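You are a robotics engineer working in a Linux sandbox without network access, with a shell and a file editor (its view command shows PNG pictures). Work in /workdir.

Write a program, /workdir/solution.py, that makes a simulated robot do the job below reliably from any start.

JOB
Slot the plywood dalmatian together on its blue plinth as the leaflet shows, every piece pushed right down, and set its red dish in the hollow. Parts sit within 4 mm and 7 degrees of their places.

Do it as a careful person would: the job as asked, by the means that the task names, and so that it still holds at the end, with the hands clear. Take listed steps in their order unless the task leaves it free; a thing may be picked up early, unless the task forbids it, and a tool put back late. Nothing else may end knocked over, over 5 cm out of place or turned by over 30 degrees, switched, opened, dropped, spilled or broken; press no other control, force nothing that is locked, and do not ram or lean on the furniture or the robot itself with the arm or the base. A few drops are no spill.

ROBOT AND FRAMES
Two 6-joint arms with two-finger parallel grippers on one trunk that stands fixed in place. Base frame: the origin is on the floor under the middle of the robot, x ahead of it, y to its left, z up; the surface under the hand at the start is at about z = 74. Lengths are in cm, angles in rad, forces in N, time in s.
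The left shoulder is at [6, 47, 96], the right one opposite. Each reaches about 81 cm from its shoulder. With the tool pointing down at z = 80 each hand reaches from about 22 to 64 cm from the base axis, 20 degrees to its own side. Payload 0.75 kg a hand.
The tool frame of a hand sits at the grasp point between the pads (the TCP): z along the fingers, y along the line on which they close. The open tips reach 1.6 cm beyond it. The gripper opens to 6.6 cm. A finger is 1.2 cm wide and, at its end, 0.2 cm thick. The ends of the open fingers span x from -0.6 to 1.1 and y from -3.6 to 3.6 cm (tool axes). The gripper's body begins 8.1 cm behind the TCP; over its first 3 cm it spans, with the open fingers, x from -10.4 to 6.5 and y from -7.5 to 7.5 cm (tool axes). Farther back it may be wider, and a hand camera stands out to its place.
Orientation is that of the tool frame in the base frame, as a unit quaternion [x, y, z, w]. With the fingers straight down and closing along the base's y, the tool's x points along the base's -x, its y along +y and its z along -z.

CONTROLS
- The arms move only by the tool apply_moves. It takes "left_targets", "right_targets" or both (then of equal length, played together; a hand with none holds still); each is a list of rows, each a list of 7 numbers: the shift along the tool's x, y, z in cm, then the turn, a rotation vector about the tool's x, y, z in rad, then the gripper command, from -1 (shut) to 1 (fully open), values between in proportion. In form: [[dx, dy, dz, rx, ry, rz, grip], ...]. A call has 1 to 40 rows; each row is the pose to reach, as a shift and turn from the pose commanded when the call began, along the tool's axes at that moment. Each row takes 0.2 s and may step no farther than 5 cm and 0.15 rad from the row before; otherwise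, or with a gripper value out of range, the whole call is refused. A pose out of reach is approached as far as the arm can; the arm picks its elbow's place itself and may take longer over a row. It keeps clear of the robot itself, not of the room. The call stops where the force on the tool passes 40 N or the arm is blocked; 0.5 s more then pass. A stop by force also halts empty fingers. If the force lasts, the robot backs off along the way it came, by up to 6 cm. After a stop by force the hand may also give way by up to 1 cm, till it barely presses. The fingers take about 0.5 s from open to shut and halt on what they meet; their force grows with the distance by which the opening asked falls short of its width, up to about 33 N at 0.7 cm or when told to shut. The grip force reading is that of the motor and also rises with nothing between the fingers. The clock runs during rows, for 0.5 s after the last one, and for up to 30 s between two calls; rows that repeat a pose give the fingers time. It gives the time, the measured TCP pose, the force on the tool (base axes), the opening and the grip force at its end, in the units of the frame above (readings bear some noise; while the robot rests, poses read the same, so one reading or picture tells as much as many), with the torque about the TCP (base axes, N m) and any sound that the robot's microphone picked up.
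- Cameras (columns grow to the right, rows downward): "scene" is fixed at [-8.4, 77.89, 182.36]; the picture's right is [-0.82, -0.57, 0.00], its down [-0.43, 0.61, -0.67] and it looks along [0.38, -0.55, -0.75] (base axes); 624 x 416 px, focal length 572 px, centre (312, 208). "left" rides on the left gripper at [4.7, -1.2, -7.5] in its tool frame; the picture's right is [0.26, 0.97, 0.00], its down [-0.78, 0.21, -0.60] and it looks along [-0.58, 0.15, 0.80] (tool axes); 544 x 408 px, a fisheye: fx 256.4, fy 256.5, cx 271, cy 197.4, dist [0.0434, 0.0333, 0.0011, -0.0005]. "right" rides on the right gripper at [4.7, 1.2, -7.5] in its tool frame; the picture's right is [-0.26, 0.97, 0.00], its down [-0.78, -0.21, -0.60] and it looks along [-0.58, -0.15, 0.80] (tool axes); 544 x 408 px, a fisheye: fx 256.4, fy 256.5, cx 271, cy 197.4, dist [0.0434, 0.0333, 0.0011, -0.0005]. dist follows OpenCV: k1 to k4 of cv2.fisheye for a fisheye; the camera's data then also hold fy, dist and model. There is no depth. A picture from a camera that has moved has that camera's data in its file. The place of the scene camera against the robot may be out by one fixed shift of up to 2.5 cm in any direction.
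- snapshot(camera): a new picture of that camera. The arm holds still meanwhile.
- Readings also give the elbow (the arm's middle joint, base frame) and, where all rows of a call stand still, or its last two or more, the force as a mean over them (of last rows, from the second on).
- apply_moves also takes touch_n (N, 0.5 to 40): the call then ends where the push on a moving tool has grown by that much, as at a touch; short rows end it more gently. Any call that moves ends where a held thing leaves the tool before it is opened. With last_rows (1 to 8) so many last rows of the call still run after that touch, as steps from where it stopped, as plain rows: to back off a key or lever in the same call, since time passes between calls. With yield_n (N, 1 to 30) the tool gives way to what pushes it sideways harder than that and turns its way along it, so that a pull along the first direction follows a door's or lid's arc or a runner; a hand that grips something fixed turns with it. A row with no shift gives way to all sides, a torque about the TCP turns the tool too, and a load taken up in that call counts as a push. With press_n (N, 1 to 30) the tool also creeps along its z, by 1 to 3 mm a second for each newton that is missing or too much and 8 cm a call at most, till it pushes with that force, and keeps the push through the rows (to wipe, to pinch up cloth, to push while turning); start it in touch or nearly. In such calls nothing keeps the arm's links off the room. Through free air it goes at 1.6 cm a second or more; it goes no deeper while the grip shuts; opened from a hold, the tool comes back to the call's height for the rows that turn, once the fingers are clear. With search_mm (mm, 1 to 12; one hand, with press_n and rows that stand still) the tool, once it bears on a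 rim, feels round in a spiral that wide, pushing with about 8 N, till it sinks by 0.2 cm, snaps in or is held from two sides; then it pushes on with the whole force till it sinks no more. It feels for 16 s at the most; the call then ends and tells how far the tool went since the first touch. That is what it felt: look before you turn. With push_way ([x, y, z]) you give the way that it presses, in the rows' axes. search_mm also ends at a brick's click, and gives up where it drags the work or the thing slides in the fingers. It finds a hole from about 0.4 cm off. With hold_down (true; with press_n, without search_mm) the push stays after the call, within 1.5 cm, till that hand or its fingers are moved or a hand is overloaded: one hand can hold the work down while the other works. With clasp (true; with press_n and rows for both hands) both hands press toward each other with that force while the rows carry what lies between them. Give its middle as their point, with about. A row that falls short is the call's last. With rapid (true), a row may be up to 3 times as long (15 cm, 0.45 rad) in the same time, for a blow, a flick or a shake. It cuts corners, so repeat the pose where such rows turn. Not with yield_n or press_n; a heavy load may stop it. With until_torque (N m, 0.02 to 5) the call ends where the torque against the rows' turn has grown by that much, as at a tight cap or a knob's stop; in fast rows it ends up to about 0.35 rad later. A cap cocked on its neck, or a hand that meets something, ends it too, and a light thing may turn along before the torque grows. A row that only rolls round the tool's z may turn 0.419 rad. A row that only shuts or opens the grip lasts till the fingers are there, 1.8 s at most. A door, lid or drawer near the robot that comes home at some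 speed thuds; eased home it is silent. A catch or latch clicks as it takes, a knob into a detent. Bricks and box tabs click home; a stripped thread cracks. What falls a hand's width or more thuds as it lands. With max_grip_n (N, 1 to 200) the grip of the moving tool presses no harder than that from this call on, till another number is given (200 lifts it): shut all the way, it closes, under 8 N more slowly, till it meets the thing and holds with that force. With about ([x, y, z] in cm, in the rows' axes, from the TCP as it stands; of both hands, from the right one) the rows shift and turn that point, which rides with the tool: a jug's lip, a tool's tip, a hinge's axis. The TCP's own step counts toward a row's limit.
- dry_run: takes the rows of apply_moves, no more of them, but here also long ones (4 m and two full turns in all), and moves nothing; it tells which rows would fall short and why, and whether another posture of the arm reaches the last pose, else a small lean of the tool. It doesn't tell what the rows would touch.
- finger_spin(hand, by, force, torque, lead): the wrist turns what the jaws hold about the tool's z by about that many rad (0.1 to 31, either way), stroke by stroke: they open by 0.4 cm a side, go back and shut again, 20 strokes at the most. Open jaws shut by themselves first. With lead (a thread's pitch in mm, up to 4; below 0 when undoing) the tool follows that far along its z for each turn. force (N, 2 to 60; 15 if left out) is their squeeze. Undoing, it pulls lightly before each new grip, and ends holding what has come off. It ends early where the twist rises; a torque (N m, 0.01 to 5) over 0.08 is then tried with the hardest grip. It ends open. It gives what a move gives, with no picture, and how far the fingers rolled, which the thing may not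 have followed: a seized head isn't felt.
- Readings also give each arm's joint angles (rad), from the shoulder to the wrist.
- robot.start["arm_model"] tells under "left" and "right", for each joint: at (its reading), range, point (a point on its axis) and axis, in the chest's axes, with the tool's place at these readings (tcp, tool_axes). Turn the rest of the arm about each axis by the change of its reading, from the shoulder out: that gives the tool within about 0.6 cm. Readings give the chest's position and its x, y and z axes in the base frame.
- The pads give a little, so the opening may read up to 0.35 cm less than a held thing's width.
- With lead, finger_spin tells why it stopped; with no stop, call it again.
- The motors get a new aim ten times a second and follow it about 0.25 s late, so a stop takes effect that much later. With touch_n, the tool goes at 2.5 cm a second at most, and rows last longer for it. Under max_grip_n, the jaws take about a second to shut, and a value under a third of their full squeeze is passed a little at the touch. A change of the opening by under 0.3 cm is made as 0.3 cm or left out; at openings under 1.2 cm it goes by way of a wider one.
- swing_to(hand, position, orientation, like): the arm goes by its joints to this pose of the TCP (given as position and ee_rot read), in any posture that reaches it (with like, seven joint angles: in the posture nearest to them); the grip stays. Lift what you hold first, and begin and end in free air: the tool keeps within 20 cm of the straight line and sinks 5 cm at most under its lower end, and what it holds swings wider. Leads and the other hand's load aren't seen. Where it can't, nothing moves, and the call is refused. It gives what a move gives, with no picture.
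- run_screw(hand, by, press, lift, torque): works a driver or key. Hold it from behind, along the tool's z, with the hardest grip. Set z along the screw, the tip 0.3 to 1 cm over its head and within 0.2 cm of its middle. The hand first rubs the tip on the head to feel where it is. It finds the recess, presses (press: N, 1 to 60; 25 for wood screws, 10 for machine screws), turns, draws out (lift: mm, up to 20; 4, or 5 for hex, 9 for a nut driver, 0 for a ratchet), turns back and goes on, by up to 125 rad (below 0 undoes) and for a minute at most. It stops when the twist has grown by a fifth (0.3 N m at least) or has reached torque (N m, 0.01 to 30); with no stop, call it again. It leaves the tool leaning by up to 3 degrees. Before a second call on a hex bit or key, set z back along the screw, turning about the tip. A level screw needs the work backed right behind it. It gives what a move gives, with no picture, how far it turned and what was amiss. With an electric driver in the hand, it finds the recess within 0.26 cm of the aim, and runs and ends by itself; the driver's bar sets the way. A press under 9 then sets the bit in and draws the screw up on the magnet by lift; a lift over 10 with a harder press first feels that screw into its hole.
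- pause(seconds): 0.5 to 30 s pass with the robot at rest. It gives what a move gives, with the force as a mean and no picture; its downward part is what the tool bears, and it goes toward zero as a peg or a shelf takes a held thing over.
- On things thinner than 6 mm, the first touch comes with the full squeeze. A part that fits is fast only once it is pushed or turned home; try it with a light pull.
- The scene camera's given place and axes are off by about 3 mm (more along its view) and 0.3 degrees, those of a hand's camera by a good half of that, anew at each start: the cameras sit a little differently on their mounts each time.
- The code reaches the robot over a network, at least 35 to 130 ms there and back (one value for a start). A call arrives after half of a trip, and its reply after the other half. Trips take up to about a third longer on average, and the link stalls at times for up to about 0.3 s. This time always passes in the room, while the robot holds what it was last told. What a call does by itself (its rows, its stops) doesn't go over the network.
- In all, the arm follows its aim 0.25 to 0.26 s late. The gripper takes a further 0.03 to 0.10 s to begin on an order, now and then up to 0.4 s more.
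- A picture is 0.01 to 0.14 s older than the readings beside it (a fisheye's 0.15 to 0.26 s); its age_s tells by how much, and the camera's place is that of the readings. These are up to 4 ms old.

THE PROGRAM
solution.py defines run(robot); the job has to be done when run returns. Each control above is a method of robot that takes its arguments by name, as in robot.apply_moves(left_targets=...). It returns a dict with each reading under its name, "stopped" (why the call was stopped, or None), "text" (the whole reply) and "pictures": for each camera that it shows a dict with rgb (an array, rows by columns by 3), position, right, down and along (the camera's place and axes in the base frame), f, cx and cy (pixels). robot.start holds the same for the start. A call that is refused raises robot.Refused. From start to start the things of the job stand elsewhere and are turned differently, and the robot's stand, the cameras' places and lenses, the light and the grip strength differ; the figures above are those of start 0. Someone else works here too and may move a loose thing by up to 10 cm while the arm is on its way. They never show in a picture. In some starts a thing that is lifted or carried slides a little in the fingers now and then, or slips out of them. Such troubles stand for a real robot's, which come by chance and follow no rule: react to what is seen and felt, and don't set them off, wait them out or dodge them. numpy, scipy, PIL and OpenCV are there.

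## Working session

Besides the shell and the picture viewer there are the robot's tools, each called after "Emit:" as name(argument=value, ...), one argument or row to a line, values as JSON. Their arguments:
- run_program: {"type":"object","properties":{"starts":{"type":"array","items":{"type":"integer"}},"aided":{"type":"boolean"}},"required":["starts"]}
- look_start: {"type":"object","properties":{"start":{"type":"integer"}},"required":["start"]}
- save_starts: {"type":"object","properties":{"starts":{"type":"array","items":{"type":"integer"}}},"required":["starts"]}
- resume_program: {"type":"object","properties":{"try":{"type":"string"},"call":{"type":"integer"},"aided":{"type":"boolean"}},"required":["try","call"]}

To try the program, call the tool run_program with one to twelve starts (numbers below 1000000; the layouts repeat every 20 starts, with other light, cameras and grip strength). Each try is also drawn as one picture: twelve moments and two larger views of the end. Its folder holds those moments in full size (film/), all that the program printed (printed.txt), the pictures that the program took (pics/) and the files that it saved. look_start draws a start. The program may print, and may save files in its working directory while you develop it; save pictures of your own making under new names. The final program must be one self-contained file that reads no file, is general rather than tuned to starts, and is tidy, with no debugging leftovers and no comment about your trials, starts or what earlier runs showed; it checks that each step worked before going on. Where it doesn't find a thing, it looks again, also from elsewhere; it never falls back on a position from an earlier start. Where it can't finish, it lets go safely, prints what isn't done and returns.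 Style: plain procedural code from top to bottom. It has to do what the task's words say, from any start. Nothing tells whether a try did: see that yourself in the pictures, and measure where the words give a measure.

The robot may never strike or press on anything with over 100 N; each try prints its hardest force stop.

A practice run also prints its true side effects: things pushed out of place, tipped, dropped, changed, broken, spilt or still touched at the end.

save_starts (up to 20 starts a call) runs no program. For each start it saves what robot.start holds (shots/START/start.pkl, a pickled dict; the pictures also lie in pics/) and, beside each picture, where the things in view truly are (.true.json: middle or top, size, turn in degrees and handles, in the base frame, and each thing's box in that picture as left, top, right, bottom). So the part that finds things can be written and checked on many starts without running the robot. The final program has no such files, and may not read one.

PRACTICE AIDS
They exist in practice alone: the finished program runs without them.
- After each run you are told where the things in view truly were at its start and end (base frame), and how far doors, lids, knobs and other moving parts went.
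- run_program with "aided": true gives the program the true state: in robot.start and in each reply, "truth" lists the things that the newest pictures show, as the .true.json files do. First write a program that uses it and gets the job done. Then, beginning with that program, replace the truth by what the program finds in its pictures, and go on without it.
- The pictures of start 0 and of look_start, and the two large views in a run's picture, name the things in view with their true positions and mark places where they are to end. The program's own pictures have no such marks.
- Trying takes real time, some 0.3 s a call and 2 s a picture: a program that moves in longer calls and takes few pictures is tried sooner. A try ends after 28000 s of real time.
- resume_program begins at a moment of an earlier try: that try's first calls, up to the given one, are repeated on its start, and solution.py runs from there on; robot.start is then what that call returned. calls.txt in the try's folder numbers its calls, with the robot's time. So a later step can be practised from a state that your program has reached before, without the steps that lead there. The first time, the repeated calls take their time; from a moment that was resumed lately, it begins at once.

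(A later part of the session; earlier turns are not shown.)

```bash
cd /workdir; cat dev/p5_world.py dev/p6_plan.py
```

```text
# ---------------------------------------------------------------- where things are

# One Kalman filter holds each arm's joint and tool offsets and each board's x, y and yaw.
BLOCK = {'left': np.arange(0, 12), 'right': np.arange(12, 24), 'plinth': np.arange(24, 27),
         'left rack': np.arange(27, 30), 'right rack': np.arange(30, 33)}
BOARDS = ('plinth', 'left rack', 'right rack')
ARM_SIGMA = np.r_[0.02, 0.025, 0.035, 0.05, 0.05, 0.04, spread(0.4, 0.6)]
BODY_SWAY = np.r_[0.15, 0.04, 0.02, np.radians([0.3, 0.1, 0.2])]
MODEL_NOISE = spread(0.07, 0.15)
WORLD = {}
PIECES = {}


def start_world():
    WORLD.update(x=np.zeros(33), P=np.diag(np.r_[ARM_SIGMA, ARM_SIGMA, np.ones(9)] ** 2), known=set(),
                 front=0.0, back=np.inf, hand=None)
    PIECES.clear()
    PIECES.update({name: {'on': rack, 'pose': racked(rack, name), 'astray': False}
                   for rack in RACKS for name in RACKS[rack]})
    for hand in HANDS:
        q = joints_for(hand, leaning((40, -15 * SENSE[hand], 85), 180, 0))
        update_world(lambda x: (true_tool(hand, q, x) - chain(hand, q)[0])[:3, 3], BLOCK[hand], np.eye(3) * 0.7 ** 2)


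def true_tool(hand, q, x=None):
    offsets = (WORLD['x'] if x is None else x)[BLOCK[hand]]
    return chain(hand, q + offsets[:6])[0] @ nudge(offsets[6:])


def tool_now(hand):
    """The tool's true pose, including what the last picture showed beyond the model."""
    return true_tool(hand, ARMS[hand]['q']) @ ARMS[hand]['residue']


def joints_to(hand, T):
    """The joint readings at which the tool truly has this pose."""
    offsets = WORLD['x'][BLOCK[hand]]
    return joints_for(hand, T @ inv(nudge(offsets[6:]) @ ARMS[hand]['residue'])) - offsets[:6]


def flat_pose(board, place):
    """The pose of a board that lies on the table at this place (x, y, yaw), or at these places."""
    x, y, yaw = np.moveaxis(place, -1, 0)
    T = np.zeros(x.shape + (4, 4)) + pose((0, 0, TABLE_Z + SHAPES[kind_of(board)]['high'][2]))
    T[..., 0, 3], T[..., 1, 3] = x, y
    T[..., 0, 0], T[..., 1, 1], T[..., 1, 0], T[..., 0, 1] = np.cos(yaw), np.cos(yaw), np.sin(yaw), -np.sin(yaw)
    return T


def board_pose(board, x=None):
    return flat_pose(board, (WORLD['x'] if x is None else x)[BLOCK[board]])


def pose_of(name):
    if name in BOARDS:
        return board_pose(name)
    on = PIECES[name]['on']
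    return (tool_now(on) if on in HANDS else board_pose(on)) @ PIECES[name]['pose']


def pieces_on(holder):
    return [name for name, piece in PIECES.items() if piece['on'] == holder]


def things(boards=BOARDS, hands=()):
    """The names of these boards and of the pieces on them and in these hands."""
    return ([name for board in boards if board in WORLD['known'] for name in [board] + pieces_on(board)]
            + [name for hand in hands for name in pieces_on(hand)])


def bodies_of(names):
    return [(SHAPES[kind_of(name)], pose_of(name)) for name in names]


def slopes(function, x, columns):
    J = np.zeros((len(function(x)), len(x)))
    J[:, columns] = np.array([function(x + 1e-5 * np.eye(len(x))[k]) - function(x) for k in columns]).T / 1e-5
    return J


def update_world(misfit, columns, noise):
    """An iterated Kalman update toward misfit(x) = 0. Gives how surprising the measurement was."""
    prior, P = WORLD['x'], WORLD['P']
    x = prior
    for _ in range(3):
        J = slopes(misfit, x, columns)
        S = J @ P @ J.T + noise
        news = -misfit(x) - J @ (prior - x)
        gain = P @ J.T @ np.linalg.inv(S)
        x, before = prior + gain @ news, x
        if np.abs(x - before).max() < 2e-3:
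            break
    WORLD.update(x=x, P=P - gain @ S @ gain.T)
    return news @ np.linalg.solve(S, news)


def loosen(board, cm, degrees, at=None):
    """Adds doubt to a board's pose, and sets it if it is given."""
    k = BLOCK[board]
    WORLD['P'][k, k] += np.array([cm, cm, np.radians(degrees)]) ** 2
    if at is not None:
        WORLD['x'][k] = at


def take_view(robot, hand):
    arm = ARMS[hand]
    picture = robot.snapshot(camera=hand)['pictures'][hand]
    if 'mount' not in arm:
        arm['mount'] = inv(arm['read']) @ camera_pose(picture)
    return dict(make_view(picture, arm['mount'], arm['opening']), hand=hand, q=arm['q'])


def camera_now(hand):
    return tool_now(hand) @ ARMS[hand]['mount']


def share_found(result, members, least=25):
    return result['hits'][members].sum() / max(result['count'][members].sum(), least)


def register(view, board, slack=None, camera=None):
    """Fits a board with its pieces to a view and learns from it. Gives the fit, or None if they aren't there.

    slack: for some pieces, how far each may be off its pose on the board. One piece may be missing altogether.
    """
    hand, names = view['hand'], things(hands=[view['hand']])
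    wanted = [names.index(name) for name in things([board])]
    columns = np.r_[BLOCK[hand], BLOCK[board]]

    def tool_on_board(x):
        return inv(board_pose(board, x)) @ true_tool(hand, view['q'], x)

    expected = tool_on_board(WORLD['x'])
    J = slopes(lambda x: gap(expected, tool_on_board(x)), WORLD['x'], columns)
    sigma = 1.5 * np.sqrt(np.diag(J @ WORLD['P'] @ J.T)) + spread(0.2, 0.6)
    dog = [names.index(name) for name in pieces_on(board) if board == 'plinth' and STEPS[name][2]]
    loose = [(board_pose(board) @ pose((0, 0, 9)), dog, BODY_SWAY)] if dog else []
    loose += [(pose_of(name) @ joint_frame(name), [names.index(name)], play) for name, play in (slack or {}).items()]
    fits = []
    for search, wider in [(False, 1)] * int(camera is not None or sigma[:3].max() < 0.5) + [(True, 1), (True, 1.6)]:
        result = fit(view, camera_now(hand) if camera is None else camera, sigma * wider, bodies_of(names), wanted,
                     loose, search)
        fits.append((2 * result['hits'].sum() - result['count'].sum() - 15 * wider, result))
        if share_found(result, wanted) > 0.7:
            break
    result = max(fits, key=lambda item: item[0])[1]
    worst = max(wanted[1:], key=lambda k: result['count'][k] - 2 * result['hits'][k], default=None)
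    if max(share_found(result, wanted, 50), share_found(result, [k for k in wanted if k != worst], 100)) < 0.58:
        return None
    seen = inv(board_pose(board)) @ result['camera'] @ inv(ARMS[hand]['mount'])
    result.update(names=names, board=board_pose(board))
    result['surprise'] = update_world(lambda x: gap(seen, tool_on_board(x)), columns,
                                      result['doubt'][:6, :6] + np.diag(MODEL_NOISE ** 2))
    ARMS[hand]['residue'] = inv(tool_on_board(WORLD['x'])) @ seen
    return result


# ---------------------------------------------------------------- finding the boards

MAP_X, MAP_Y = np.arange(5, 90, 0.5), np.arange(-70, 70, 0.5)


def colour_masks(rgb):
    """Blue, wood and mat pixels, after taking out the colour cast that the mat shows."""
    log = np.log(cv2.GaussianBlur(rgb.astype(np.float32), (0, 0), 1.2) + 8)
    warm, cool = log[..., 0] - log[..., 1], log[..., 2] - log[..., 1]
    mat = (warm < -0.17) & (cool < 0.08)
    if mat.sum() > 3000:
        warm = warm - np.clip(np.median(warm[mat]) + 0.4, -0.1, 0.1)
        cool = cool - np.clip(np.median(cool[mat]) + 0.15, -0.1, 0.1)
    return {'plinth': (cool - warm > 0.4) & (cool > 0.13), 'rack': (warm > 0.1) & (warm < 0.6) & (cool < -0.22),
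            'mat': (warm < -0.2) & (cool < 0.05)}


def map_points(z):
    return np.stack(np.meshgrid(MAP_X, MAP_Y, z, indexing='ij'), -1)[:, :, 0]


def from_above(view, camera, image, z):
    """An image of the view laid on the level z; not a number where the view doesn't show it."""
    pixels = to_pixels(view['picture'], apply(inv(camera), map_points(z)))
    return np.where(read_at(view['free'].astype(np.float32), pixels) > 0.9,
                    read_at(image.astype(np.float32), pixels), np.nan)


def likely_places(view, board):
    """Poses (x, y, yaw) of the board at the patch of its colour and size, each way round."""
    kind = kind_of(board)
    masks = colour_masks(view['picture']['rgb'])
    other = masks['mat'] | masks['rack' if kind == 'plinth' else 'plinth']
    evidence = from_above(view, camera_now(view['hand']), masks[kind] * 1.2 - other * 0.8 - 0.2, TABLE_Z + 2)
    evidence = np.nan_to_num(evidence).astype(np.float32)
    if kind == 'rack':
        evidence[:, MAP_Y * SENSE[board.split()[0]] > 12] = 0
    half = SHAPES[kind]['high'][:2]
    offsets = np.stack(np.mgrid[-42:43, -42:43], -1) * 0.5
    best = (0.35 * 16 * half.prod(), None)
    for yaw in np.arange(0, 180, 3):
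        beyond = (np.abs(offsets @ turn('z', yaw)[:2, :2]) - half).max(-1)
        score = (cv2.filter2D(evidence, -1, (beyond < 0).astype(np.float32))
                 - cv2.filter2D(np.maximum(evidence, 0), -1, ((beyond > 0.8) & (beyond < 3)).astype(np.float32)))
        i, j = np.unravel_index(score.argmax(), score.shape)
        best = max(best, (score[i, j], (MAP_X[i], MAP_Y[j], yaw)), key=lambda item: item[0])
    if best[1] is None:
        return []
    x, y, yaw = best[1]
    return [np.array([x, y, np.radians(yaw + extra)]) for extra in np.arange(0, 360, 180 if kind == 'plinth' else 90)]


def detect(view, board):
    """Looks for a board anywhere in the view. Tells whether it was found beyond doubt."""
    camera, tries = camera_now(view['hand']), []
    for place in likely_places(view, board):
        T = flat_pose(board, place)
        pixels = to_pixels(view['picture'], apply(inv(camera) @ T, OUTER_POINTS[kind_of(board)]))
        if read_at(view['free'].astype(np.float32), pixels[None]).mean() < 0.8:
            return False
        bodies = [(SHAPES[kind_of(board)], T)]
        bodies += [(SHAPES[kind_of(name)], T @ PIECES[name]['pose']) for name in pieces_on(board)]
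        result = fit(dict(view, pivot=inv(camera) @ T), camera, spread(1.2, 3.5), bodies, range(len(bodies)))
        as_before = board in WORLD['known'] and np.cos(place[2] - WORLD['x'][BLOCK[board]][2]) > 0.75
        tries.append((2 * result['hits'].sum() - result['count'].sum() + 25 * as_before, place, result))
    tries.sort(key=lambda item: -item[0])
    if not tries:
        return False
    score, place, result = tries[0]
    if score < max(50, tries[1][0] + 20) or np.trace(result['doubt'][:3, :3]) > 0.7 ** 2:
        return False
    before = WORLD['x'].copy(), WORLD['P'].copy(), set(WORLD['known'])
    loosen(board, 5, 12, place)
    WORLD['known'].add(board)
    if register(view, board, camera=result['camera']) is None:
        WORLD['x'], WORLD['P'], WORLD['known'] = before
        return False
    return True


def find_table_ends(views):
    """The table's front edge and the leaflet's foot are where the mat between the racks begins and ends."""
    middle = np.mean([board_pose(rack)[:2, 3] for rack in RACKS], 0)
    lane = np.abs(MAP_Y - middle[1]) < 12
    points = map_points(TABLE_Z)[:, lane]
    seen, mat = np.zeros((2, len(MAP_X)))
    for view in views:
        camera = true_tool(view['hand'], view['q']) @ ARMS[view['hand']]['mount']
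        laid = from_above(view, camera, colour_masks(view['picture']['rgb'])['mat'], TABLE_Z)[:, lane]
        hidden = cast(camera[:3, 3], unit(points - camera[:3, 3]).reshape(-1, 3), bodies_of(things()))[2] >= 0
        laid[hidden.reshape(laid.shape)] = np.nan
        seen, mat = seen + np.isfinite(laid).sum(1), mat + np.nansum(laid, 1)
    score = np.r_[0, np.cumsum(2 * mat / (seen + 5) - 0.9 * seen / (seen + 5) - 0.1)]
    k = np.searchsorted(MAP_X, middle[0])
    WORLD['front'], WORLD['back'] = MAP_X[score[:k].argmin()], MAP_X[k + score[k:].argmax() - 1]


# ---------------------------------------------------------------- reach and room

JOINT_RANGE = np.array([(-3, 3), (-1.7, 1.19), (0, 2.8), (-2.8, 2.8), (0.25, 2.15), (-2.9, 2.9)])
HAND_BOXES = [((2.8, -3.5, -11), (7.0, 3.5, -6.8)), ((-10.4, -7.5, -11.1), (6.5, 7.5, -8.1)),
              ((-5, -5, -25), (5, 5, -11))]
FINGER_BOXES = [((-0.25, -0.55, 0.9), (1.05, 0.55, 1.7)), ((-0.7, -1, -0.3), (1.35, 1, 0.9)),
                ((-1.3, -1.55, -1.7), (1.7, 1.55, -0.3)), ((-1.8, -2.1, -3.2), (2.1, 2.1, -1.7)),
                ((-2.8, -3.6, -8.1), (2.8, 3.6, -3.2))]
OUT_OF_REACH = 300
CORNERS = np.array([(x, y, z) for x in (0, 1) for y in (0, 1) for z in (0, 1)])


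def raised(T, cm):
    return pose((0, 0, cm)) @ T


def spare_reach(hand, T):
    """How much farther the arm could stretch at this pose, or these poses; negative if a joint can't do it."""
    q = joints_to(hand, T)
    spare = spare_room(hand, T @ inv(nudge(WORLD['x'][BLOCK[hand]][6:])))
    return np.where(((q > JOINT_RANGE[:, 0]) & (q < JOINT_RANGE[:, 1])).all(-1), spare, np.minimum(spare, 0) - 5)


def outer_points(kind):
    shape = SHAPES[kind]
    if kind in ('plinth', 'rack'):
        u, v = np.meshgrid(*np.linspace(shape['low'], shape['high'], 16).T[:2])
        return np.c_[u.ravel(), v.ravel(), np.full(u.size, shape['high'][2])]
    line = along_outline(shape['outline'], 0.8)[0]
    return np.c_[line, np.full(len(line), 1.2 if kind == 'dish' else 0)]


OUTER_POINTS = {kind: outer_points(kind) for kind in SHAPES}


def cloud_of(placed):
    """Points on these (name, pose) pairs."""
    return np.concatenate([apply(T, OUTER_POINTS[kind_of(name)]) for name, T in placed] + [[(0, 0, -999)]])


def cloud_now():
    return cloud_of([(name, pose_of(name)) for name in things()])


def finger_boxes(opening):
    return [(np.add(low, (0, -opening / 2, 0)), np.add(high, (0, opening / 2, 0))) for low, high in FINGER_BOXES]


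def distance(T, boxes, cloud):
    """The least distance from these boxes, given in the frame T, to the points."""
    low, high = np.array(boxes, float).transpose(1, 0, 2)
    points = apply(inv(T), cloud)[:, None]
    beyond = np.maximum(low - points, points - high)
    return (np.linalg.norm(np.maximum(beyond, 0), axis=2) + np.minimum(beyond.max(2), 0)).min()


def off_leaflet(points):
    return 0.9 * (WORLD['back'] - points[..., 0]) + 0.43 * (points[..., 2] - TABLE_Z)


def room(T, boxes, cloud):
    """The least distance from these boxes, given in the frame T, to the points, the table and the leaflet."""
    corners = apply(T, np.concatenate([low + CORNERS * np.subtract(high, low) for low, high in boxes]))
    return min(distance(T, boxes, cloud), corners[:, 2].min() - TABLE_Z, off_leaflet(corners).min())


def room_now(hand, T, cloud):
    """The room round the hand and what it holds, were the tool at T."""
    least = room(T, HAND_BOXES + finger_boxes(ARMS[hand]['opening']), cloud)
    for name in pieces_on(hand):
        shape = SHAPES[kind_of(name)]
        least = min(least, room(T @ PIECES[name]['pose'], [(shape['low'], shape['high'])], cloud))
    return least


def within_reach(hand, T):
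    """The pose, drawn level toward the shoulder as far as the arm needs."""
    T = T.copy()
    for _ in range(60):
        if spare_stretch(hand, T) > 0.7:
            break
        T[:2, 3] -= 0.5 * unit(wrist_of(hand, T)[:2])
    return T


def straight(hand, A, B, step=2.0):
    """Joint readings along the straight line from one true pose of the tool to another."""
    d = gap(A, B)
    n = int(max(np.linalg.norm(d[:3]) / step, np.linalg.norm(d[3:]) / 0.1)) + 1
    return [joints_to(hand, A @ nudge(d * k / n)) for k in range(1, n + 1)]


def go(robot, hand, T, step=2.0, **options):
    return follow(robot, hand, straight(hand, tool_now(hand), T, step), **options)


def travel(robot, hand, goal):
    """Goes up, across and down to the goal, as low as keeps the hand and its load clear of things."""
    start, cloud = tool_now(hand), cloud_now()
    ends = [(T[:3, 3], room_now(hand, T, cloud)) for T in (start, goal)]
    best = (-np.inf, None)
    for height in max(start[2, 3], goal[2, 3]) + np.array([0, 2, 4, 7, 10, 14, 18]):
        A, B = (within_reach(hand, raised(T, height - T[2, 3])) for T in (start, goal))
        a, b = joints_to(hand, A), joints_to(hand, B)
        n = int(max(np.abs(b - a)[:3].max() / 0.06, np.abs(b - a).max() / 0.11)) + 1
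        path = straight(hand, start, A) + list(np.linspace(a, b, n + 1)[1:]) + straight(hand, B, goal)
        spare = min(room_now(hand, T, cloud) - min([2.5] + [gone + 0.2 * np.linalg.norm(T[:3, 3] - at) - 0.3
                                                            for at, gone in ends])
                    for T in (true_tool(hand, q) for q in path))
        best = max(best, (spare, path), key=lambda item: item[0])
        if spare > 0:
            break
    arrived = follow(robot, hand, best[1])
    if arrived and np.linalg.norm(gap(goal, tool_now(hand))[:3]) > 1.2:
        go(robot, hand, goal)
    return np.linalg.norm(gap(goal, tool_now(hand))[:3]) < 1.5


def glide(robot, hand, T, points, hop=0.0, **options):
    """A short slow move that brings these points of the tool where they are with the tool at T.

    A slight turn is left as it is. With a hop the tool comes from that far above, so that its joints go on
    without turning back when it is lowered next.
    """
    now, pivot = tool_now(hand), pose(np.mean(points, 0))
    d = gap(now @ pivot, T @ pivot)
    allowed = 0.015 / np.ptp(points, axis=0).max(initial=2)
    d[3:] *= np.clip(1 - allowed / max(np.linalg.norm(d[3:]), 1e-9), 0, 1)
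    T = now @ pivot @ nudge(d) @ inv(pivot)
    path = straight(hand, now, raised(T, hop), 0.6 if hop else 0.25)
    return follow(robot, hand, path + (straight(hand, raised(T, hop), T, 0.25) if hop else []), **options)


def settle(robot, hand, T, points, tolerance, tries=4, **options):
    """Corrects until these points of the tool are within the tolerance of where they are with the tool at T."""
    for attempt in range(tries):
        miss = apply(T, points) - apply(tool_now(hand), points)
        if np.abs(miss * (1, 1, 0.4)).max() < tolerance * (1 + attempt / tries):
            return
        glide(robot, hand, T, points, **options)


# ---------------------------------------------------------------- choosing grips

def grips_for(name):
    """Poses of the tool in the piece's own axes, each with its tilt."""
    if name == 'dish':
        tools = [(leaning((0, 0, 0.35), bearing, tilt), tilt) for bearing in range(0, 360, 20) for tilt in (10, 20, 30)]
    else:
        grips = GRIPS[kind_of(name)]
        grips = grips if name in LENGTHWISE else grips + [(-u, v, -way) for u, v, way in grips]
        tools = [(pose(rotation=UPRIGHT.T) @ leaning((u, 0, v), 90 - 90 * way, tilt), tilt)
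                 for u, v, way in grips for tilt in range(5, 55, 5)]
    return [(T @ pose(-FINGERTIP), tilt) for T, tilt in tools]


def lift_clear(name, grip):
    """How far above its grip the hand has to be for the fingertips to clear the piece."""
    top = 1.2 if name == 'dish' else SHAPES[kind_of(name)]['high'][1]
    tip = apply(grip, FINGERTIP)[2 if name == 'dish' else 1]
    return top - tip + 1.0


def ways_to_place(name):
    """The grips that suit both the rack and the dog so far, each with the piece's seat on the plinth."""
    hand, order = hand_for(name), list(STEPS)
    earlier = order[:order.index(name)]
    rack = PIECES[name]['on']
    on_rack = cloud_of([(other, pose_of(other)) for other in things([rack]) if other not in earlier + [name]])
    on_dog = cloud_of([(other, seated(other)) for other in earlier] + [('plinth', np.eye(4))])
    boxes = HAND_BOXES + FINGER_BOXES[3:]
    ways = []
    for grip, tilt in grips_for(name):
        T = pose_of(name) @ grip
        reach = min(spare_reach(hand, T), spare_reach(hand, raised(T, lift_clear(name, grip))))
        free = min(room(T, boxes, on_rack), distance(T, HAND_BOXES, cloud_of([(name, pose_of(name))])))
        for way in range(0, 360, 20) if name == 'dish' else (1,) if name in LENGTHWISE else (1, -1):
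            seat = seated(name, way)
            if free > 0.5 and reach > 0 and distance(seat @ grip, boxes, on_dog) > 0.5:
                ways.append({'grip': grip, 'seat': seat, 'tilt': tilt, 'reach': reach})
    return ways


def strain(name, way, plinth, spare=spare_reach):
    """How hard a way of placing the piece is for the arm, with the plinth at this pose or these poses."""
    reach = way['reach']
    for height in (0, JOINTS[kind_of(name)][1][0] + 1.2):
        reach = np.minimum(reach, spare(hand_for(name), plinth @ raised(way['seat'] @ way['grip'], height)))
    return (12 * np.exp(-np.maximum(reach, 0) / 2) + (OUT_OF_REACH - 20 * np.minimum(reach, 0)) * (reach < 0.5)
            + abs(way['tilt'] - 25) / 10 + 0.1 * abs(way['grip'][0, 3]))


def best_way(name):
    """The grip and seat that the arm reaches with most ease, or None."""
    plinth, racks = board_pose('plinth'), cloud_of([(other, pose_of(other)) for other in things(RACKS) if other != name])
    for way in sorted(ways_to_place(name), key=lambda way: strain(name, way, plinth)):
        if strain(name, way, plinth) < OUT_OF_REACH and room(plinth @ way['seat'] @ way['grip'], HAND_BOXES, racks) > 1:
            return way
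    return None
```

```bash
cd /workdir; cat dev/p7_push.py
```

```text
# ---------------------------------------------------------------- sliding the plinth within reach of both arms

PLACE_LOW, PLACE_STEP, PLACE_COUNT = np.array([14, -20, 0]), np.array([1, 1, np.pi / 36]), (54, 52, 72)
SPACE_LOW, SPACE_COUNT = np.array([-15, -55, TABLE_Z]), (120, 125, 30)
HEADINGS = 24
OVERHANG = 3.5
PUSH_HEIGHT = 1.5
STAND_OFF = 1.0
STRIDE = 1.5
NOWHERE = (150, 0, 0)
RACK_BLOCKS = np.concatenate([BLOCK[rack] for rack in RACKS])
PLAN = {}

# Where the shut fingertips may push on the plinth's sides: u, v and the outward bearing.
CONTACTS = ([(u, 6.5 * s, 90 * s) for u in (-13.3, -10, -7, -4.5, -2, 0, 2, 4.5, 7, 10, 13.3) for s in (1, -1)]
            + [(15 * s, v, 90 - 90 * s) for v in (-5.2, -2.6, 0, 2.6, 5.2) for s in (1, -1)])


def stance_for(out, along, roll=0):
    """The shut tool against a side that faces +x, its wrist leaning outward and along the side by these slopes."""
    T = leaning((0, 0, 0), bearing_of((out, along)), np.degrees(np.arctan(np.hypot(out, along))))
    T = T @ pose(rotation=turn('z', roll)) @ pose(-FINGERTIP)
    hull = apply(T, np.r_[FINGER_HULLS[0], FINGER_HULLS[0] * (1, -1, 1)])
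    points = np.linspace(hull[:, None], hull[None], 50).reshape(-1, 3)
    return pose((-points[points[:, 2] < 2.8 - PUSH_HEIGHT, 0].min(), 0, 0)) @ T


GOOD_STANCES = ([stance_for(out, s * along) for out, along in [(0.45, 0), (0.45, 0.5), (0.25, 0), (0.25, 0.3), (0.75, 0),
                                                                (0.25, 0.8), (0.8, 0.6)] for s in (1, -1)[:1 + (along > 0)]]
                + [stance_for(out, 0, roll) for out in (0.45, 0.25) for roll in (60, -60, 110, -110)])
STANCES = GOOD_STANCES + [stance_for(*slopes) for slopes in [(-0.01, 0), (0, 0.5), (0, -0.5), (-0.2, 0), (-0.2, 0.4),
                                                             (-0.2, -0.4), (-0.4, 0), (-0.4, 0.4), (-0.4, -0.4)]]
PUSHERS = [(hand, stance) for stance in STANCES for hand in HANDS]


def contact_pose(contact, off=0.0):
    """The frame of a contact on the plinth's side, x outward."""
    u, v, bearing = contact
    return pose((u, v, PUSH_HEIGHT - 1.4), turn('z', bearing)) @ pose((off, 0, 0))


def slide_of(contact, length):
    """How the plinth moves (u, v, yaw) when it is pushed that far at this contact."""
    u, v, bearing = contact
    force = -turn('z', bearing)[:2, 0]
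    angle = length * (0.089 if bearing % 180 else 0.07) * np.tanh((u * force[1] - v * force[0]) / 11)
    return np.r_[turn('z', np.degrees(angle / 2))[:2, :2] @ force * length * np.sinc(angle / 2 / np.pi), angle]


def shifted(places, slide):
    c, s = np.cos(places[..., 2]), np.sin(places[..., 2])
    return places + np.stack([c * slide[0] - s * slide[1], s * slide[0] + c * slide[1], 0 * c + slide[2]], -1)


def leeway(places):
    """How far the plinth at these places is from the racks, the leaflet and too much overhang."""
    x, y, yaw = places.T
    (a, b), (p, q) = SHAPES['plinth']['high'][:2], SHAPES['rack']['high'][:2]
    span = a * np.abs(np.cos(yaw)) + b * np.abs(np.sin(yaw))
    least = np.minimum(WORLD['back'] - x - span, x - WORLD['front'] - np.maximum(span - OVERHANG, 4))
    for rack in RACKS:
        rx, ry, turned = WORLD['x'][BLOCK[rack]]
        c, s = np.abs(np.cos(yaw - turned)), np.abs(np.sin(yaw - turned))
        apart = [np.abs((x - rx) * np.cos(angle) + (y - ry) * np.sin(angle)) - width for angle, width in [
            (yaw, a + p * c + q * s), (yaw + np.pi / 2, b + p * s + q * c),
            (turned, p + a * c + b * s), (turned + np.pi / 2, q + a * s + b * c)]]
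        least = np.minimum(least, np.max(apart, 0))
    return least


def pusher_map():
    """For each outward heading and place of the fingertips, a bit for each pusher that can stand there."""
    space = np.stack(np.indices(SPACE_COUNT), -1) + SPACE_LOW
    free = np.ones(SPACE_COUNT, bool)
    cells = np.round(cloud_of([(name, pose_of(name)) for name in things(RACKS)])[:-1] - SPACE_LOW).astype(int)
    free[tuple(np.clip(cells, 0, np.subtract(SPACE_COUNT, 1)).T)] = False
    clear = np.minimum(ndimage.distance_transform_edt(free), off_leaflet(space))
    nx, ny = SPACE_COUNT[0] - 40, SPACE_COUNT[1] - 40
    tips = space[20:-20, 20:-20, 0] + (0, 0, PUSH_HEIGHT)
    hull = np.concatenate([np.mgrid[[slice(a, b, 1j * (int((b - a) / 3) + 2)) for a, b in zip(*box)]].reshape(3, -1).T
                           for box in HAND_BOXES[:2] + FINGER_BOXES])
    bits = np.zeros((HEADINGS, nx, ny), np.int64)
    for heading in range(HEADINGS):
        for k, stance in enumerate(STANCES):
            T = pose(rotation=turn('z', heading * 360 / HEADINGS)) @ stance
            cells = np.unique(np.round(apply(T, hull) + (20, 20, PUSH_HEIGHT)).astype(int), axis=0)
            roomy = np.min([clear[i:i + nx, j:j + ny, max(z, 0)] for i, j, z in cells], 0) > 1.2
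            tools = np.tile(T, (roomy.sum(), 1, 1))
            tools[:, :3, 3] += tips[roomy]
            for hand in HANDS:
                bits[heading][roomy] |= (spare_reach(hand, tools) > 1.2) * (1 << 2 * k + HANDS.index(hand))
    return bits


def pushers_at(places, contact, off):
    bits = PLAN['bits']
    x, y, yaw = shifted(places, np.r_[contact_pose(contact, off)[:2, 3], np.radians(contact[2])]).T
    i, j = (np.clip(np.round(value - low - 20).astype(int), 0, n - 1)
            for value, low, n in zip((x, y), SPACE_LOW, bits.shape[1:]))
    return bits[np.round(yaw / (2 * np.pi) * HEADINGS).astype(int) % HEADINGS, i, j]


def strokes_from(places, loaded):
    """Every push from these places: the stroke, which places allow it, where it leads, its cost and its pushers."""
    dog = cloud_of([(name, seated(name)) for name in STEPS if loaded])
    at_first = leeway(places)
    for contact in CONTACTS:
        allowed = sum(3 << 2 * k for k, stance in enumerate(STANCES)
                      if distance(contact_pose(contact) @ stance, HAND_BOXES + FINGER_BOXES, dog) > 0.8)
        pushers = allowed & pushers_at(places, contact, STAND_OFF)
        k = np.nonzero(pushers)[0]
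        pushers, before, cost = pushers[k], at_first[k], np.full(len(k), 8.0 + 7 * loaded)
        for length in STRIDE * np.arange(1, 9):
            after = shifted(places[k], slide_of(contact, length))
            pushers, spare = pushers & pushers_at(after, contact, 0), leeway(after)
            cost = cost + 0.6 + (pushers % 4 ** len(GOOD_STANCES) == 0) + 2.5 * np.maximum(0.8 + 0.1 * length - spare, 0) ** 2
            good = (pushers > 0) & (spare > np.minimum(before - 0.1, 0))
            k, pushers, before, cost = k[good], pushers[good], spare[good], cost[good]
            yield (contact, length), k, after[good], cost, pushers


def blend(places):
    """The matrix that interpolates the plan's values to these places. The last value stands for blocked places."""
    at, numbers = (places - PLACE_LOW) / PLACE_STEP, PLAN['numbers']
    low = np.floor(at).astype(int)
    cells = np.array([numbers[np.ravel_multi_index((low + corner).T, PLACE_COUNT, mode=('clip', 'clip', 'wrap'))]
                      for corner in CORNERS]).T
    weights = np.array([np.abs(1 - corner - (at - low)).prod(1) for corner in CORNERS], np.float32).T * (cells >= 0)
    weights += 1e-5
    weights /= weights.sum(1, keepdims=True)
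    return sparse.csr_matrix((weights.ravel(), cells.ravel() % (numbers.max() + 2), 8 * np.arange(len(places) + 1)),
                             (len(places), numbers.max() + 2))


def hardship(name, places):
    plinths, ways = flat_pose('plinth', places), PLAN['ways'][name]
    return 7 * np.min([strain(name, way, plinths, spare_room) for way in ways] + [np.full(len(places), 3e3)], 0)


def plan_pushes(names):
    """For each of these steps and each place of the plinth, the least cost of all pushes and steps from there on."""
    places = np.indices(PLACE_COUNT).reshape(3, -1).T * PLACE_STEP + PLACE_LOW
    free = leeway(places) > 0
    places, numbers = np.r_[places[free], [NOWHERE]], np.where(free, np.cumsum(free) - 1, -1).astype(np.int32)
    PLAN.update(bits=pusher_map(), numbers=numbers, racks=WORLD['x'][RACK_BLOCKS], ways={}, before={}, after={},
                barred=[])
    value, made_for = 3 * np.maximum(1 - leeway(places), 0) ** 2, None
    for name in reversed(names):
        loaded = name != 'dish'
        if loaded != made_for:
            edges = [(k, blend(after), cost) for _, k, after, cost, _ in strokes_from(places, loaded) if len(k)]
            made_for = loaded
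        PLAN['ways'][name], PLAN['after'][name] = ways_to_place(name)[::1 if loaded else 17], value
        value = value + hardship(name, places)
        for _ in range(12):
            previous = value.copy()
            for k, leads, cost in edges:
                value[k] = np.minimum(value[k], cost + leads @ value)
            if (previous - value).max() < 2:
                break
        PLAN['before'][name] = value


def stroke_path(place, stroke, stance):
    """The tool's poses for a push: above its start, at its start, along it, drawn back, and above its end."""
    contact, length = stroke
    steps = round(length + 10 * abs(slide_of(*stroke)[2]))
    plinths = [flat_pose('plinth', shifted(place, slide_of(contact, s))) for s in np.linspace(0, length, steps + 1)]
    first, last = (plinths[k] @ contact_pose(contact, STAND_OFF) @ stance for k in (0, -1))
    return [raised(first, 3.5), first] + [T @ contact_pose(contact) @ stance for T in plinths] + [last, raised(last, 3)]


def next_push(name, last_hand):
    """The hand, stroke and stance of the best push before this step, or None if the plinth is best left alone."""
    places, value = WORLD['x'][None, BLOCK['plinth']], PLAN['before'][name]
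    stay = hardship(name, places) + blend(places) @ PLAN['after'][name]
    options = []
    for stroke, k, after, cost, pushers in strokes_from(places, name != 'dish'):
        if len(k):
            cost = cost + blend(after) @ value
            options += [(cost[0] + 2 * (hand != last_hand) + 0.1 * number, hand, stroke, stance)
                        for number, (hand, stance) in enumerate(PUSHERS) if pushers[0] >> number & 1 and cost < stay]
    racks = cloud_of([(other, pose_of(other)) for other in things(RACKS)])
    for cost, hand, stroke, stance in sorted(options, key=lambda option: option[0]):
        path = stroke_path(places[0], stroke, stance)
        if ((hand, stroke[0]) not in PLAN['barred'] and spare_reach(hand, np.array(path)).min() > 0.5
                and all(room(T, HAND_BOXES + FINGER_BOXES, racks) > 0.4 for T in path)):
            here = blend(places).indices
            value[here] = np.maximum(value[here], cost + 5)
            return hand, stroke, stance
    return None
```

```bash
cd /workdir; cat dev/p8_build.py
```

```text
# ---------------------------------------------------------------- looking

SLOT_PLAY = np.r_[0.1, 0.05, 0.05, np.radians([1.0, 0.5, 0.7])]
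SEAT_PLAY = np.r_[0.04, 0.04, 0.04, np.radians([0.8, 1.5, 0.6])]
UNSEATED = np.r_[0.12, 0.4, 0.12, np.radians([1.5, 3, 2])]
TILTED = np.r_[0.12, 0.12, 0.2, np.radians([3, 3, 0.2])]
TRUST = np.array([0.8, 0.5, 0.8, 0.8, 1, 0.6])

# Places from which the left hand overlooks the table, with its swing and tilt; the right hand mirrors them.
VIEWPOINTS = [((38, 32, 104), 0, -10), ((30, 14, 103), -30, 10), ((36, 4, 100), -50, 15), ((40, 14, 102), 10, -5),
              ((30, 36, 108), 10, 10), ((28, 22, 110), -10, 10), ((44, 30, 108), -30, -5), ((30, 8, 108), -20, 0)]


def other_hand(hand):
    return 'right' if hand == 'left' else 'left'


def park(robot, hand):
    T = leaning((24, -38 * SENSE[hand], 104), 180, 0)
    if np.linalg.norm(gap(T, tool_now(hand))[:3]) > 5:
        travel(robot, hand, T)


def take_turn(robot, hand):
    """Gives this hand the table to itself."""
    park(robot, other_hand(hand))
    WORLD['hand'] = hand


def look_round(robot, hand, viewpoints):
    """Views from one place after another, with the hand and its load above everything on the table."""
    take_turn(robot, hand)
    side, top = -SENSE[hand], cloud_now()[:, 2].max()
    for (x, y, z), swing, tilt in viewpoints:
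        T = leaning((x, side * y, z), 180 + side * swing, tilt)
        load = [cloud_of([(name, T @ PIECES[name]['pose'])])[:-1, 2].min() for name in pieces_on(hand)]
        travel(robot, hand, within_reach(hand, raised(T, max(0, top + 3 - min(load + [z - 2])))))
        yield take_view(robot, hand)


def sight(view, board):
    return bool(board in WORLD['known'] and register(view, board)) or detect(view, board)


def find(robot, hand, board):
    """Searches for a board that isn't where it was expected. Tells whether it was found."""
    DEBUG('FIND', board, WORLD['x'][BLOCK[board]] * (1, 1, 57.3))
    loosen(board, 0.5, 2)
    for looker in (hand, other_hand(hand)) if board == 'plinth' else (hand,):
        for view in look_round(robot, looker, VIEWPOINTS[board == 'plinth':]):
            if sight(view, board):
                DEBUG('FOUND', view, WORLD['x'][BLOCK[board]] * (1, 1, 57.3))
                return True
    return False


def survey(robot):
    """Finds the plinth, the racks and the table's ends. Tells whether all were found."""
    views = []
    for viewpoints in (VIEWPOINTS[:4], VIEWPOINTS[4:], VIEWPOINTS):
        for hand in HANDS:
            for view in look_round(robot, hand, viewpoints):
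                views.append(view)
                for board in (hand + ' rack', 'plinth'):
                    sight(view, board)
        if len(WORLD['known']) == len(BOARDS):
            find_table_ends(views)
            DEBUG('survey', WORLD['x'][24:].reshape(3, 3) * (1, 1, 57.3), WORLD['front'], WORLD['back'])
            return True
    return False


def see_held(view, name):
    """Fits the held piece to the view and keeps its pose in the hand. Tells whether it was found."""
    hand = view['hand']
    names = things(hands=[hand])
    k, tool, best = names.index(name), tool_now(hand), (0.5, None)
    for slip in (1, 3, 8):
        sigma = np.r_[0.1 * slip, 0.1, 0.1 * slip, np.radians([2 if name == 'dish' else 0.5, 1.5 * slip, 0.5])]
        result = fit(view, camera_now(hand), np.zeros(6), bodies_of(names), [k],
                     [(tool @ pose((0.4, 0, 0.8)), [k], sigma)], search=slip > 1)
        best = max(best, (share_found(result, [k], 12) - 0.01 * slip, result), key=lambda item: item[0])
        if best[0] > 0.72:
            break
    DEBUG('  held', view, best[1] or result, slip, best[0], best[1] and gap(PIECES[name]['pose'], inv(tool) @ best[1]['bodies'][k][1]))
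    if best[1] is not None:
        PIECES[name]['pose'] = inv(tool) @ best[1]['bodies'][k][1]
    return best[1] is not None


def off_seat(name, T):
    """Shift and turn of a piece at T from its seat, in its own axes at its joints."""
    return gap(PIECES[name]['seat'] @ joint_frame(name), T @ joint_frame(name))


def keep_pose(name, T, trust):
    """Notes how a piece stands on the plinth, trusting each part of its offset so far. It can't be below its seat."""
    off = off_seat(name, T) * trust
    up = 2 if name == 'dish' else 1
    off[up] = max(off[up], 0)
    PIECES[name]['pose'] = PIECES[name]['seat'] @ joint_frame(name) @ nudge(off) @ inv(joint_frame(name))


def is_set(name):
    return PIECES[name]['on'] == 'plinth' and not PIECES[name]['astray']


def play_of(name):
    return TILTED if name == 'dish' else UNSEATED if is_set(name) else SLOT_PLAY


def see_board(view, board, watched=(), doubtful=None):
    """Fits a board and the pieces on it and keeps how they stand. Gives the fit or None.

    A piece that doesn't show where it should is searched for by itself, sooner if it is watched.
    The fit also gives, for each piece, its pose on the board and the share of its edges that was found.
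    """
    slack = {name: SEAT_PLAY for name in pieces_on(board) if is_set(name)}
    slack.update({doubtful: play_of(doubtful)} if doubtful else {})
    result = register(view, board, slack)
    if result is None:
        return None
    bodies, result['found'], result['poses'] = result['bodies'], {}, {}
    for name in slack:
        k, trust = result['names'].index(name), 1 if name == doubtful else TRUST
        found, clear = share_found(result, [k], 12), result['count'][k] > 40
        for wider in (1, 3):
            if found < (0.7 if name in watched else 0.45 * clear):
                trial = fit(view, result['camera'], np.zeros(6), bodies, [k],
                            [(bodies[k][1] @ joint_frame(name), [k], play_of(name) * wider)])
                DEBUG('   refit', name, found, wider, share_found(trial, [k], 12), gap(bodies[k][1] @ joint_frame(name), trial['bodies'][k][1] @ joint_frame(name)))
                if share_found(trial, [k], 25) > max(found + 0.05 * (1 + wider), 0.55 + 0.03 * wider):
                    bodies, found, trust = trial['bodies'], share_found(trial, [k], 25), 1
        result['found'][name], result['poses'][name] = found, inv(result['board']) @ bodies[k][1]
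        if found > 0.5 and is_set(name):
            keep_pose(name, result['poses'][name], trust)
        elif found > 0.5:
            PIECES[name]['pose'] = result['poses'][name]
    return result


def inspect(robot, name):
    """Looks at a piece from above its grip, with the fingers ready for it. Tells whether it is there."""
    hand, board, grip = hand_for(name), PIECES[name]['on'], PIECES[name]['grip']
    for height in (0, 3, 0):
        take_turn(robot, hand)
        ARMS[hand]['grip'] = FULL_OPENING if name == 'dish' else 2.4
        T = clear_above(hand, pose_of(name) @ grip, lift_clear(name, grip) + height, name)
        if np.linalg.norm(gap(T, tool_now(hand))[:3]) > 2:
            travel(robot, hand, T)
        view = take_view(robot, hand)
        result = see_board(view, board, [name], name)
        DEBUG('placed' if board == 'plinth' else 'rack', view, result, result and result['found'][name], result and board == 'plinth' and off_seat(name, result['poses'][name]))
        if result and result['found'][name] > 0.5 + 0.04 * height:
            return True
        if result is None:
            find(robot, hand, board)
    return False


# ---------------------------------------------------------------- pushing the plinth

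def plinth_place():
    return WORLD['x'][BLOCK['plinth']].copy()


def push(robot, hand, stroke, stance):
    """Makes one push with the shut fingertips and sees where the plinth went. Tells whether it was seen."""
    take_turn(robot, hand)
    planned, ARMS[hand]['grip'] = plinth_place(), 0
    travel(robot, hand, stroke_path(planned, stroke, stance)[0])
    if not see_board(take_view(robot, hand), 'plinth'):
        if not find(robot, hand, 'plinth'):
            return False
        if np.abs((plinth_place() - planned) * (1, 1, 15)).max() > 1.5:
            return True
        take_turn(robot, hand)
        travel(robot, hand, stroke_path(plinth_place(), stroke, stance)[0])
    before = plinth_place()
    above, start, *along, back, clear = stroke_path(before, stroke, stance)
    if go(robot, hand, start, 1.0):
        settle(robot, hand, start, [FINGERTIP], 0.3, 3)
    if np.linalg.norm(apply(start, FINGERTIP) - apply(tool_now(hand), FINGERTIP)) < 0.9:
        shove(robot, hand, [joints_to(hand, T) for T in along])
        done = np.argmin([np.linalg.norm(gap(T, tool_now(hand))[:3]) for T in along]) / (len(along) - 1) * stroke[1]
        loosen('plinth', 0.2 + 0.06 * done, 1 + 0.6 * done, shifted(before, slide_of(stroke[0], done)))
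    off = pose(back[:3, 3] - along[-1][:3, 3]) @ tool_now(hand)
    follow(robot, hand, [joints_to(hand, T) for T in (tool_now(hand), off, raised(off, 3))], free=False)
    travel(robot, hand, within_reach(hand, raised(off, 12)))
    seen = sight(take_view(robot, hand), 'plinth') or find(robot, hand, 'plinth')
    moved = np.linalg.norm((plinth_place() - before)[:2]) > 0.3 * stroke[1]
    PLAN['barred'] = [] if moved else PLAN['barred'] + [(hand, stroke[0])]
    DEBUG('PUSH', len(LOG) - 1, hand, stroke, [k for k, s in enumerate(STANCES) if s is stance], before * (1, 1, 57.3), slide_of(*stroke) * (1, 1, 57.3), np.r_[turn('z', -57.3 * before[2])[:2, :2] @ (plinth_place() - before)[:2], 57.3 * (plinth_place() - before)[2]], leeway(plinth_place()[None]))
    return seen


def arrange(robot, name):
    """Pushes the plinth to where this piece and the later ones can be set. Gives the way to set it, or None."""
    names, fresh = list(STEPS)[list(STEPS).index(name):], False
    for _ in range(25):
        if name not in PLAN.get('before', ()) or np.abs(PLAN['racks'] - WORLD['x'][RACK_BLOCKS]).max() > 1.5:
            plan_pushes(names)
            fresh = True
        chosen = next_push(name, WORLD['hand'])
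        if not fresh and (chosen or best_way(name) is None):
            PLAN.clear()
        elif chosen is None:
            break
        elif not push(robot, *chosen):
            return None
    return best_way(name)


# ---------------------------------------------------------------- taking and setting a piece

AIMS = np.array([(0, 0), (0, 0), (0, 0), (1, 1), (-1, -1), (1, -1), (-1, 1), (0, 0), (2, 0), (-2, 0), (0, 2), (0, -2)]) * 0.11


def holding(name):
    arm = ARMS[hand_for(name)]
    return arm['grip'] == 0 and arm['opening'] > (3 if name == 'dish' else 0.15)


def clearing(name):
    """An opening that lets go of the piece without touching its neighbours."""
    return 5.8 if name == 'dish' else 1.4 if 'rib' in name else 2.0


def grasp(robot, name, at):
    """Comes down on the piece, which stands at this pose, and shuts the fingers. Tells whether they hold it."""
    hand, piece = hand_for(name), PIECES[name]
    T = at @ piece['grip'] @ pose((0, -ARMS[hand]['midplane'], 0))
    above = within_reach(hand, raised(T, lift_clear(name, piece['grip'])))
    if np.linalg.norm(gap(above, tool_now(hand))[:3]) > 2.5:
        travel(robot, hand, above)
    settle(robot, hand, above, [FINGERTIP], 0.45, 2)
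    if go(robot, hand, T, 1.0):
        settle(robot, hand, T, [FINGERTIP], 0.15)
    DEBUG('at grip', gap(T, tool_now(hand)))
    if np.abs(apply(inv(T) @ tool_now(hand), FINGERTIP) - FINGERTIP).max() < 0.6:
        set_grip(robot, hand, 0, max_grip_n=15 if name == 'dish' else 200)
        loosen(piece['on'], 0.2, 0.6)
        if holding(name):
            held = inv(tool_now(hand)) @ at
            if name != 'dish':
                held[1, 3] -= apply(held, apply(piece['grip'], FINGERTIP))[1] - ARMS[hand]['midplane']
            piece.update(on=hand, pose=held)
            return True
    DEBUG('NO GRASP', ARMS[hand]['opening'])
    set_grip(robot, hand, clearing(name))
    go(robot, hand, above, 1.0, free=False)
    return False


def pick(robot, name):
    """Lifts the piece out of its slot and sees how it sits in the fingers."""
    hand = hand_for(name)
    if grasp(robot, name, pose_of(name)):
        go(robot, hand, raised(tool_now(hand), 2.5), 0.6, free=False)
        DEBUG('opening', ARMS[hand]['opening'])
        if holding(name) and see_held(take_view(robot, hand), name) and name != 'dish':
            ARMS[hand]['midplane'] = apply(PIECES[name]['pose'], apply(PIECES[name]['grip'], FINGERTIP))[1]


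def tool_for(name, board, goal, height=0.0):
    """The tool's pose that has the held piece this high above the goal, a pose on the board."""
    return raised(board_pose(board) @ goal @ inv(PIECES[name]['pose']), height)


def off_goal(name, board, goal):
    """How far each of the piece's joints is from the goal, in the board's axes."""
    return apply(inv(board_pose(board)) @ pose_of(name), joint_points(name)) - apply(goal, joint_points(name))


def held_points(name):
    return apply(PIECES[name]['pose'], joint_points(name))


def aim(robot, name, board, seat):
    """Looks at the held piece and at what it slots into. Gives its seat as that now stands, or None."""
    hand, receivers = hand_for(name), STEPS[name][2] if board == 'plinth' else ()
    if not holding(name):
        return None
    view = take_view(robot, hand)
    see_held(view, name)
    result = see_board(view, board, receivers)
    if result is None:
        DEBUG('  dog None', view)
        return None
    shifts = [apply(result['poses'][other] @ inv(PIECES[other]['seat']), point) - point
              for other, point in zip(receivers, apply(seat, joint_points(name)))]
    DEBUG('  dog', view, result, np.array(shifts).ravel()[:, None].T, off_goal(name, board, seat).ravel()[:, None].T, [round(float(result['found'][o]),2) for o in receivers])
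    return pose(np.mean(shifts, 0) * (1, 1, 0)) @ seat if shifts else seat


def lower(robot, name, board, goal, top, bottom):
    """Lowers the held piece step by step. Gives the height at which it caught on something, or None."""
    hand, reached = hand_for(name), top
    for height in np.linspace(top, bottom, int(np.ceil((top - bottom) / 0.85)) + 1)[1:]:
        for attempt in range(3):
            before = reached
            target = min(height, reached - 0.9) if attempt else height
            glide(robot, hand, tool_for(name, board, goal, target), held_points(name), free=False)
            if name in ('backbone', 'dish'):
                see_held(take_view(robot, hand), name)
            reached = off_goal(name, board, goal)[:, 2].max()
            DEBUG('down', target, off_goal(name, board, goal).ravel()[:, None].T, FORCE(hand))
            if reached < height + 0.25 or (attempt and reached > before - 0.2):
                break
        if reached > height + 0.25 or not holding(name):
            return reached
    return None


def feed(robot, name, board, seat):
    """Feeds the held piece into its slot, past one rim after the other. Tells whether it went in."""
    hand, rims = hand_for(name), JOINTS[kind_of(name)][1] if board == 'plinth' else [0.3 if name == 'dish' else 1.2]
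    travel(robot, hand, tool_for(name, board, seat, rims[0] + 1.2))
    goal = aim(robot, name, board, seat)
    height, misses = rims[0] + 0.35, 0
    if goal is None or np.abs(off_goal(name, board, goal)[:, :2]).max() > 2.5:
        return False
    glide(robot, hand, tool_for(name, board, goal, height), held_points(name))
    while height > 0:
        goal = aim(robot, name, board, seat)
        if goal is None or misses == len(AIMS):
            return False
        goal = pose(np.r_[AIMS[misses], 0]) @ goal
        settle(robot, hand, tool_for(name, board, goal, height), held_points(name), 0.09, 5, hop=0.7)
        DEBUG('settled', height, off_goal(name, board, goal).ravel()[:, None].T, len(LOG))
        below = max([rim + 0.3 for rim in rims if rim + 0.7 < height] + [0])
        caught = lower(robot, name, board, goal, height, below)
        if caught is None or caught < max(rims[-1] - 0.65, 0.3):
            height = below if caught is None else 0
        else:
            DEBUG('MISS', caught)
            misses, height = misses + 1, caught + 0.35
            glide(robot, hand, tool_for(name, board, goal, height), held_points(name), hop=0.7, free=False)
    return True


def press_home(robot, name, board, seat):
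    """Pushes the held piece right down, eases off and lets go of it."""
    hand, points, grip = hand_for(name), held_points(name), inv(PIECES[name]['pose'])
    glide(robot, hand, tool_for(name, board, seat, -0.6), points, free=False)
    DEBUG('press', off_goal(name, board, seat).ravel()[:, None].T, FORCE(hand))
    eased = tool_for(name, board, seat, off_goal(name, board, seat)[:, 2].max() + 0.12)
    glide(robot, hand, eased, points, free=False)
    settle(robot, hand, eased, points, 0.1, 4, free=False)
    DEBUG('relaxed', off_goal(name, board, seat).ravel()[:, None].T, FORCE(hand))
    set_grip(robot, hand, clearing(name))
    PIECES[name].update(on=board, pose=seat)
    go(robot, hand, raised(tool_now(hand), lift_clear(name, grip) + 1), 0.7, free=False)


def within_arm(name):
    """Whether the hand, holding the piece as it does, reaches its seat."""
    heights = (0, JOINTS[kind_of(name)][1][0] + 1.2)
    return min(spare_reach(hand_for(name), tool_for(name, 'plinth', PIECES[name]['seat'], h)) for h in heights) > 0


def put_back(robot, name):
    """Returns the held piece to its rack."""
    hand = hand_for(name)
    rack = hand + ' rack'
    DEBUG('PUT BACK', name)
    take_turn(robot, hand)
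    for _ in range(2):
        if feed(robot, name, rack, racked(rack, name)):
            press_home(robot, name, rack, racked(rack, name))
            return
        if not (holding(name) and find(robot, hand, rack)):
            return


def set_piece(robot, name):
    """Slots the held piece in, or else puts it back."""
    hand, seat = hand_for(name), PIECES[name]['seat']
    for _ in range(3):
        if not (holding(name) and within_arm(name)):
            break
        take_turn(robot, hand)
        if feed(robot, name, 'plinth', seat):
            press_home(robot, name, 'plinth', seat)
            return
        if not (holding(name) and find(robot, hand, 'plinth')):
            break
    if holding(name):
        put_back(robot, name)
    if PIECES[name]['on'] == hand and not holding(name):
        DEBUG('LOST', name, len(LOG), tool_now(hand)[:3, 3])
        PIECES[name]['on'] = None


def misfit(name):
    """How far a piece stands above or beside its seat, as a share of what is allowed."""
    off = off_goal(name, 'plinth', PIECES[name]['seat'])
    off[:, 2] = np.maximum(off[:, 2], 0)
    turned = off_seat(name, PIECES[name]['pose'])[3:5 if name == 'dish' else 6]
    return max(np.linalg.norm(off, axis=1).max() / 0.4, np.linalg.norm(turned) / np.radians(7))


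def straighten(robot, name):
    """Takes hold of a piece on the plinth again and pushes it squarely down, or lifts it if it stands on a rim."""
    seat = PIECES[name]['seat']
    off = off_goal(name, 'plinth', seat)
    DEBUG('STRAIGHTEN', name, off)
    set_grip(robot, hand_for(name), clearing(name))
    if off[:, 2].max() > (0.2 if name == 'dish' else 0.5):
        pick(robot, name)
    elif grasp(robot, name, board_pose('plinth') @ pose(off.mean(0)) @ seat):
        press_home(robot, name, 'plinth', seat)


def recover(robot, name):
    """Looks for a lost piece in its seat and in its rack. Tells whether it was found."""
    piece, rack = PIECES[name], hand_for(name) + ' rack'
    for board, place in (('plinth', piece['seat']), (rack, racked(rack, name))):
        piece.update(on=board, pose=place)
        if inspect(robot, name):
            return True
    piece['on'] = None
    return False


def build(robot, name):
    """Does one step of the leaflet. Tells whether the piece stands in its seat."""
    piece, touches = PIECES[name], 0
    for _ in range(16):
        if piece['on'] in RACKS:
            way = arrange(robot, name)
            DEBUG('=====', name, way and (way['tilt'], round(float(way['reach']), 1), way['grip'][:3, 3]), LAST['clock'], len(LOG))
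            if way is None:
                return False
            piece.update(grip=way['grip'], seat=way['seat'])
            if not inspect(robot, name):
                piece['on'] = None
            elif spare_reach(hand_for(name), pose_of(name) @ way['grip']) > -0.5:
                pick(robot, name)
        elif piece['on'] in HANDS:
            set_piece(robot, name)
        elif piece['on'] is None:
            if not recover(robot, name):
                return False
        elif not inspect(robot, name):
            piece['on'] = None
        elif misfit(name) < 0.6 + 0.1 * touches:
            return True
        else:
            straighten(robot, name)
            touches += 1
    return False
```

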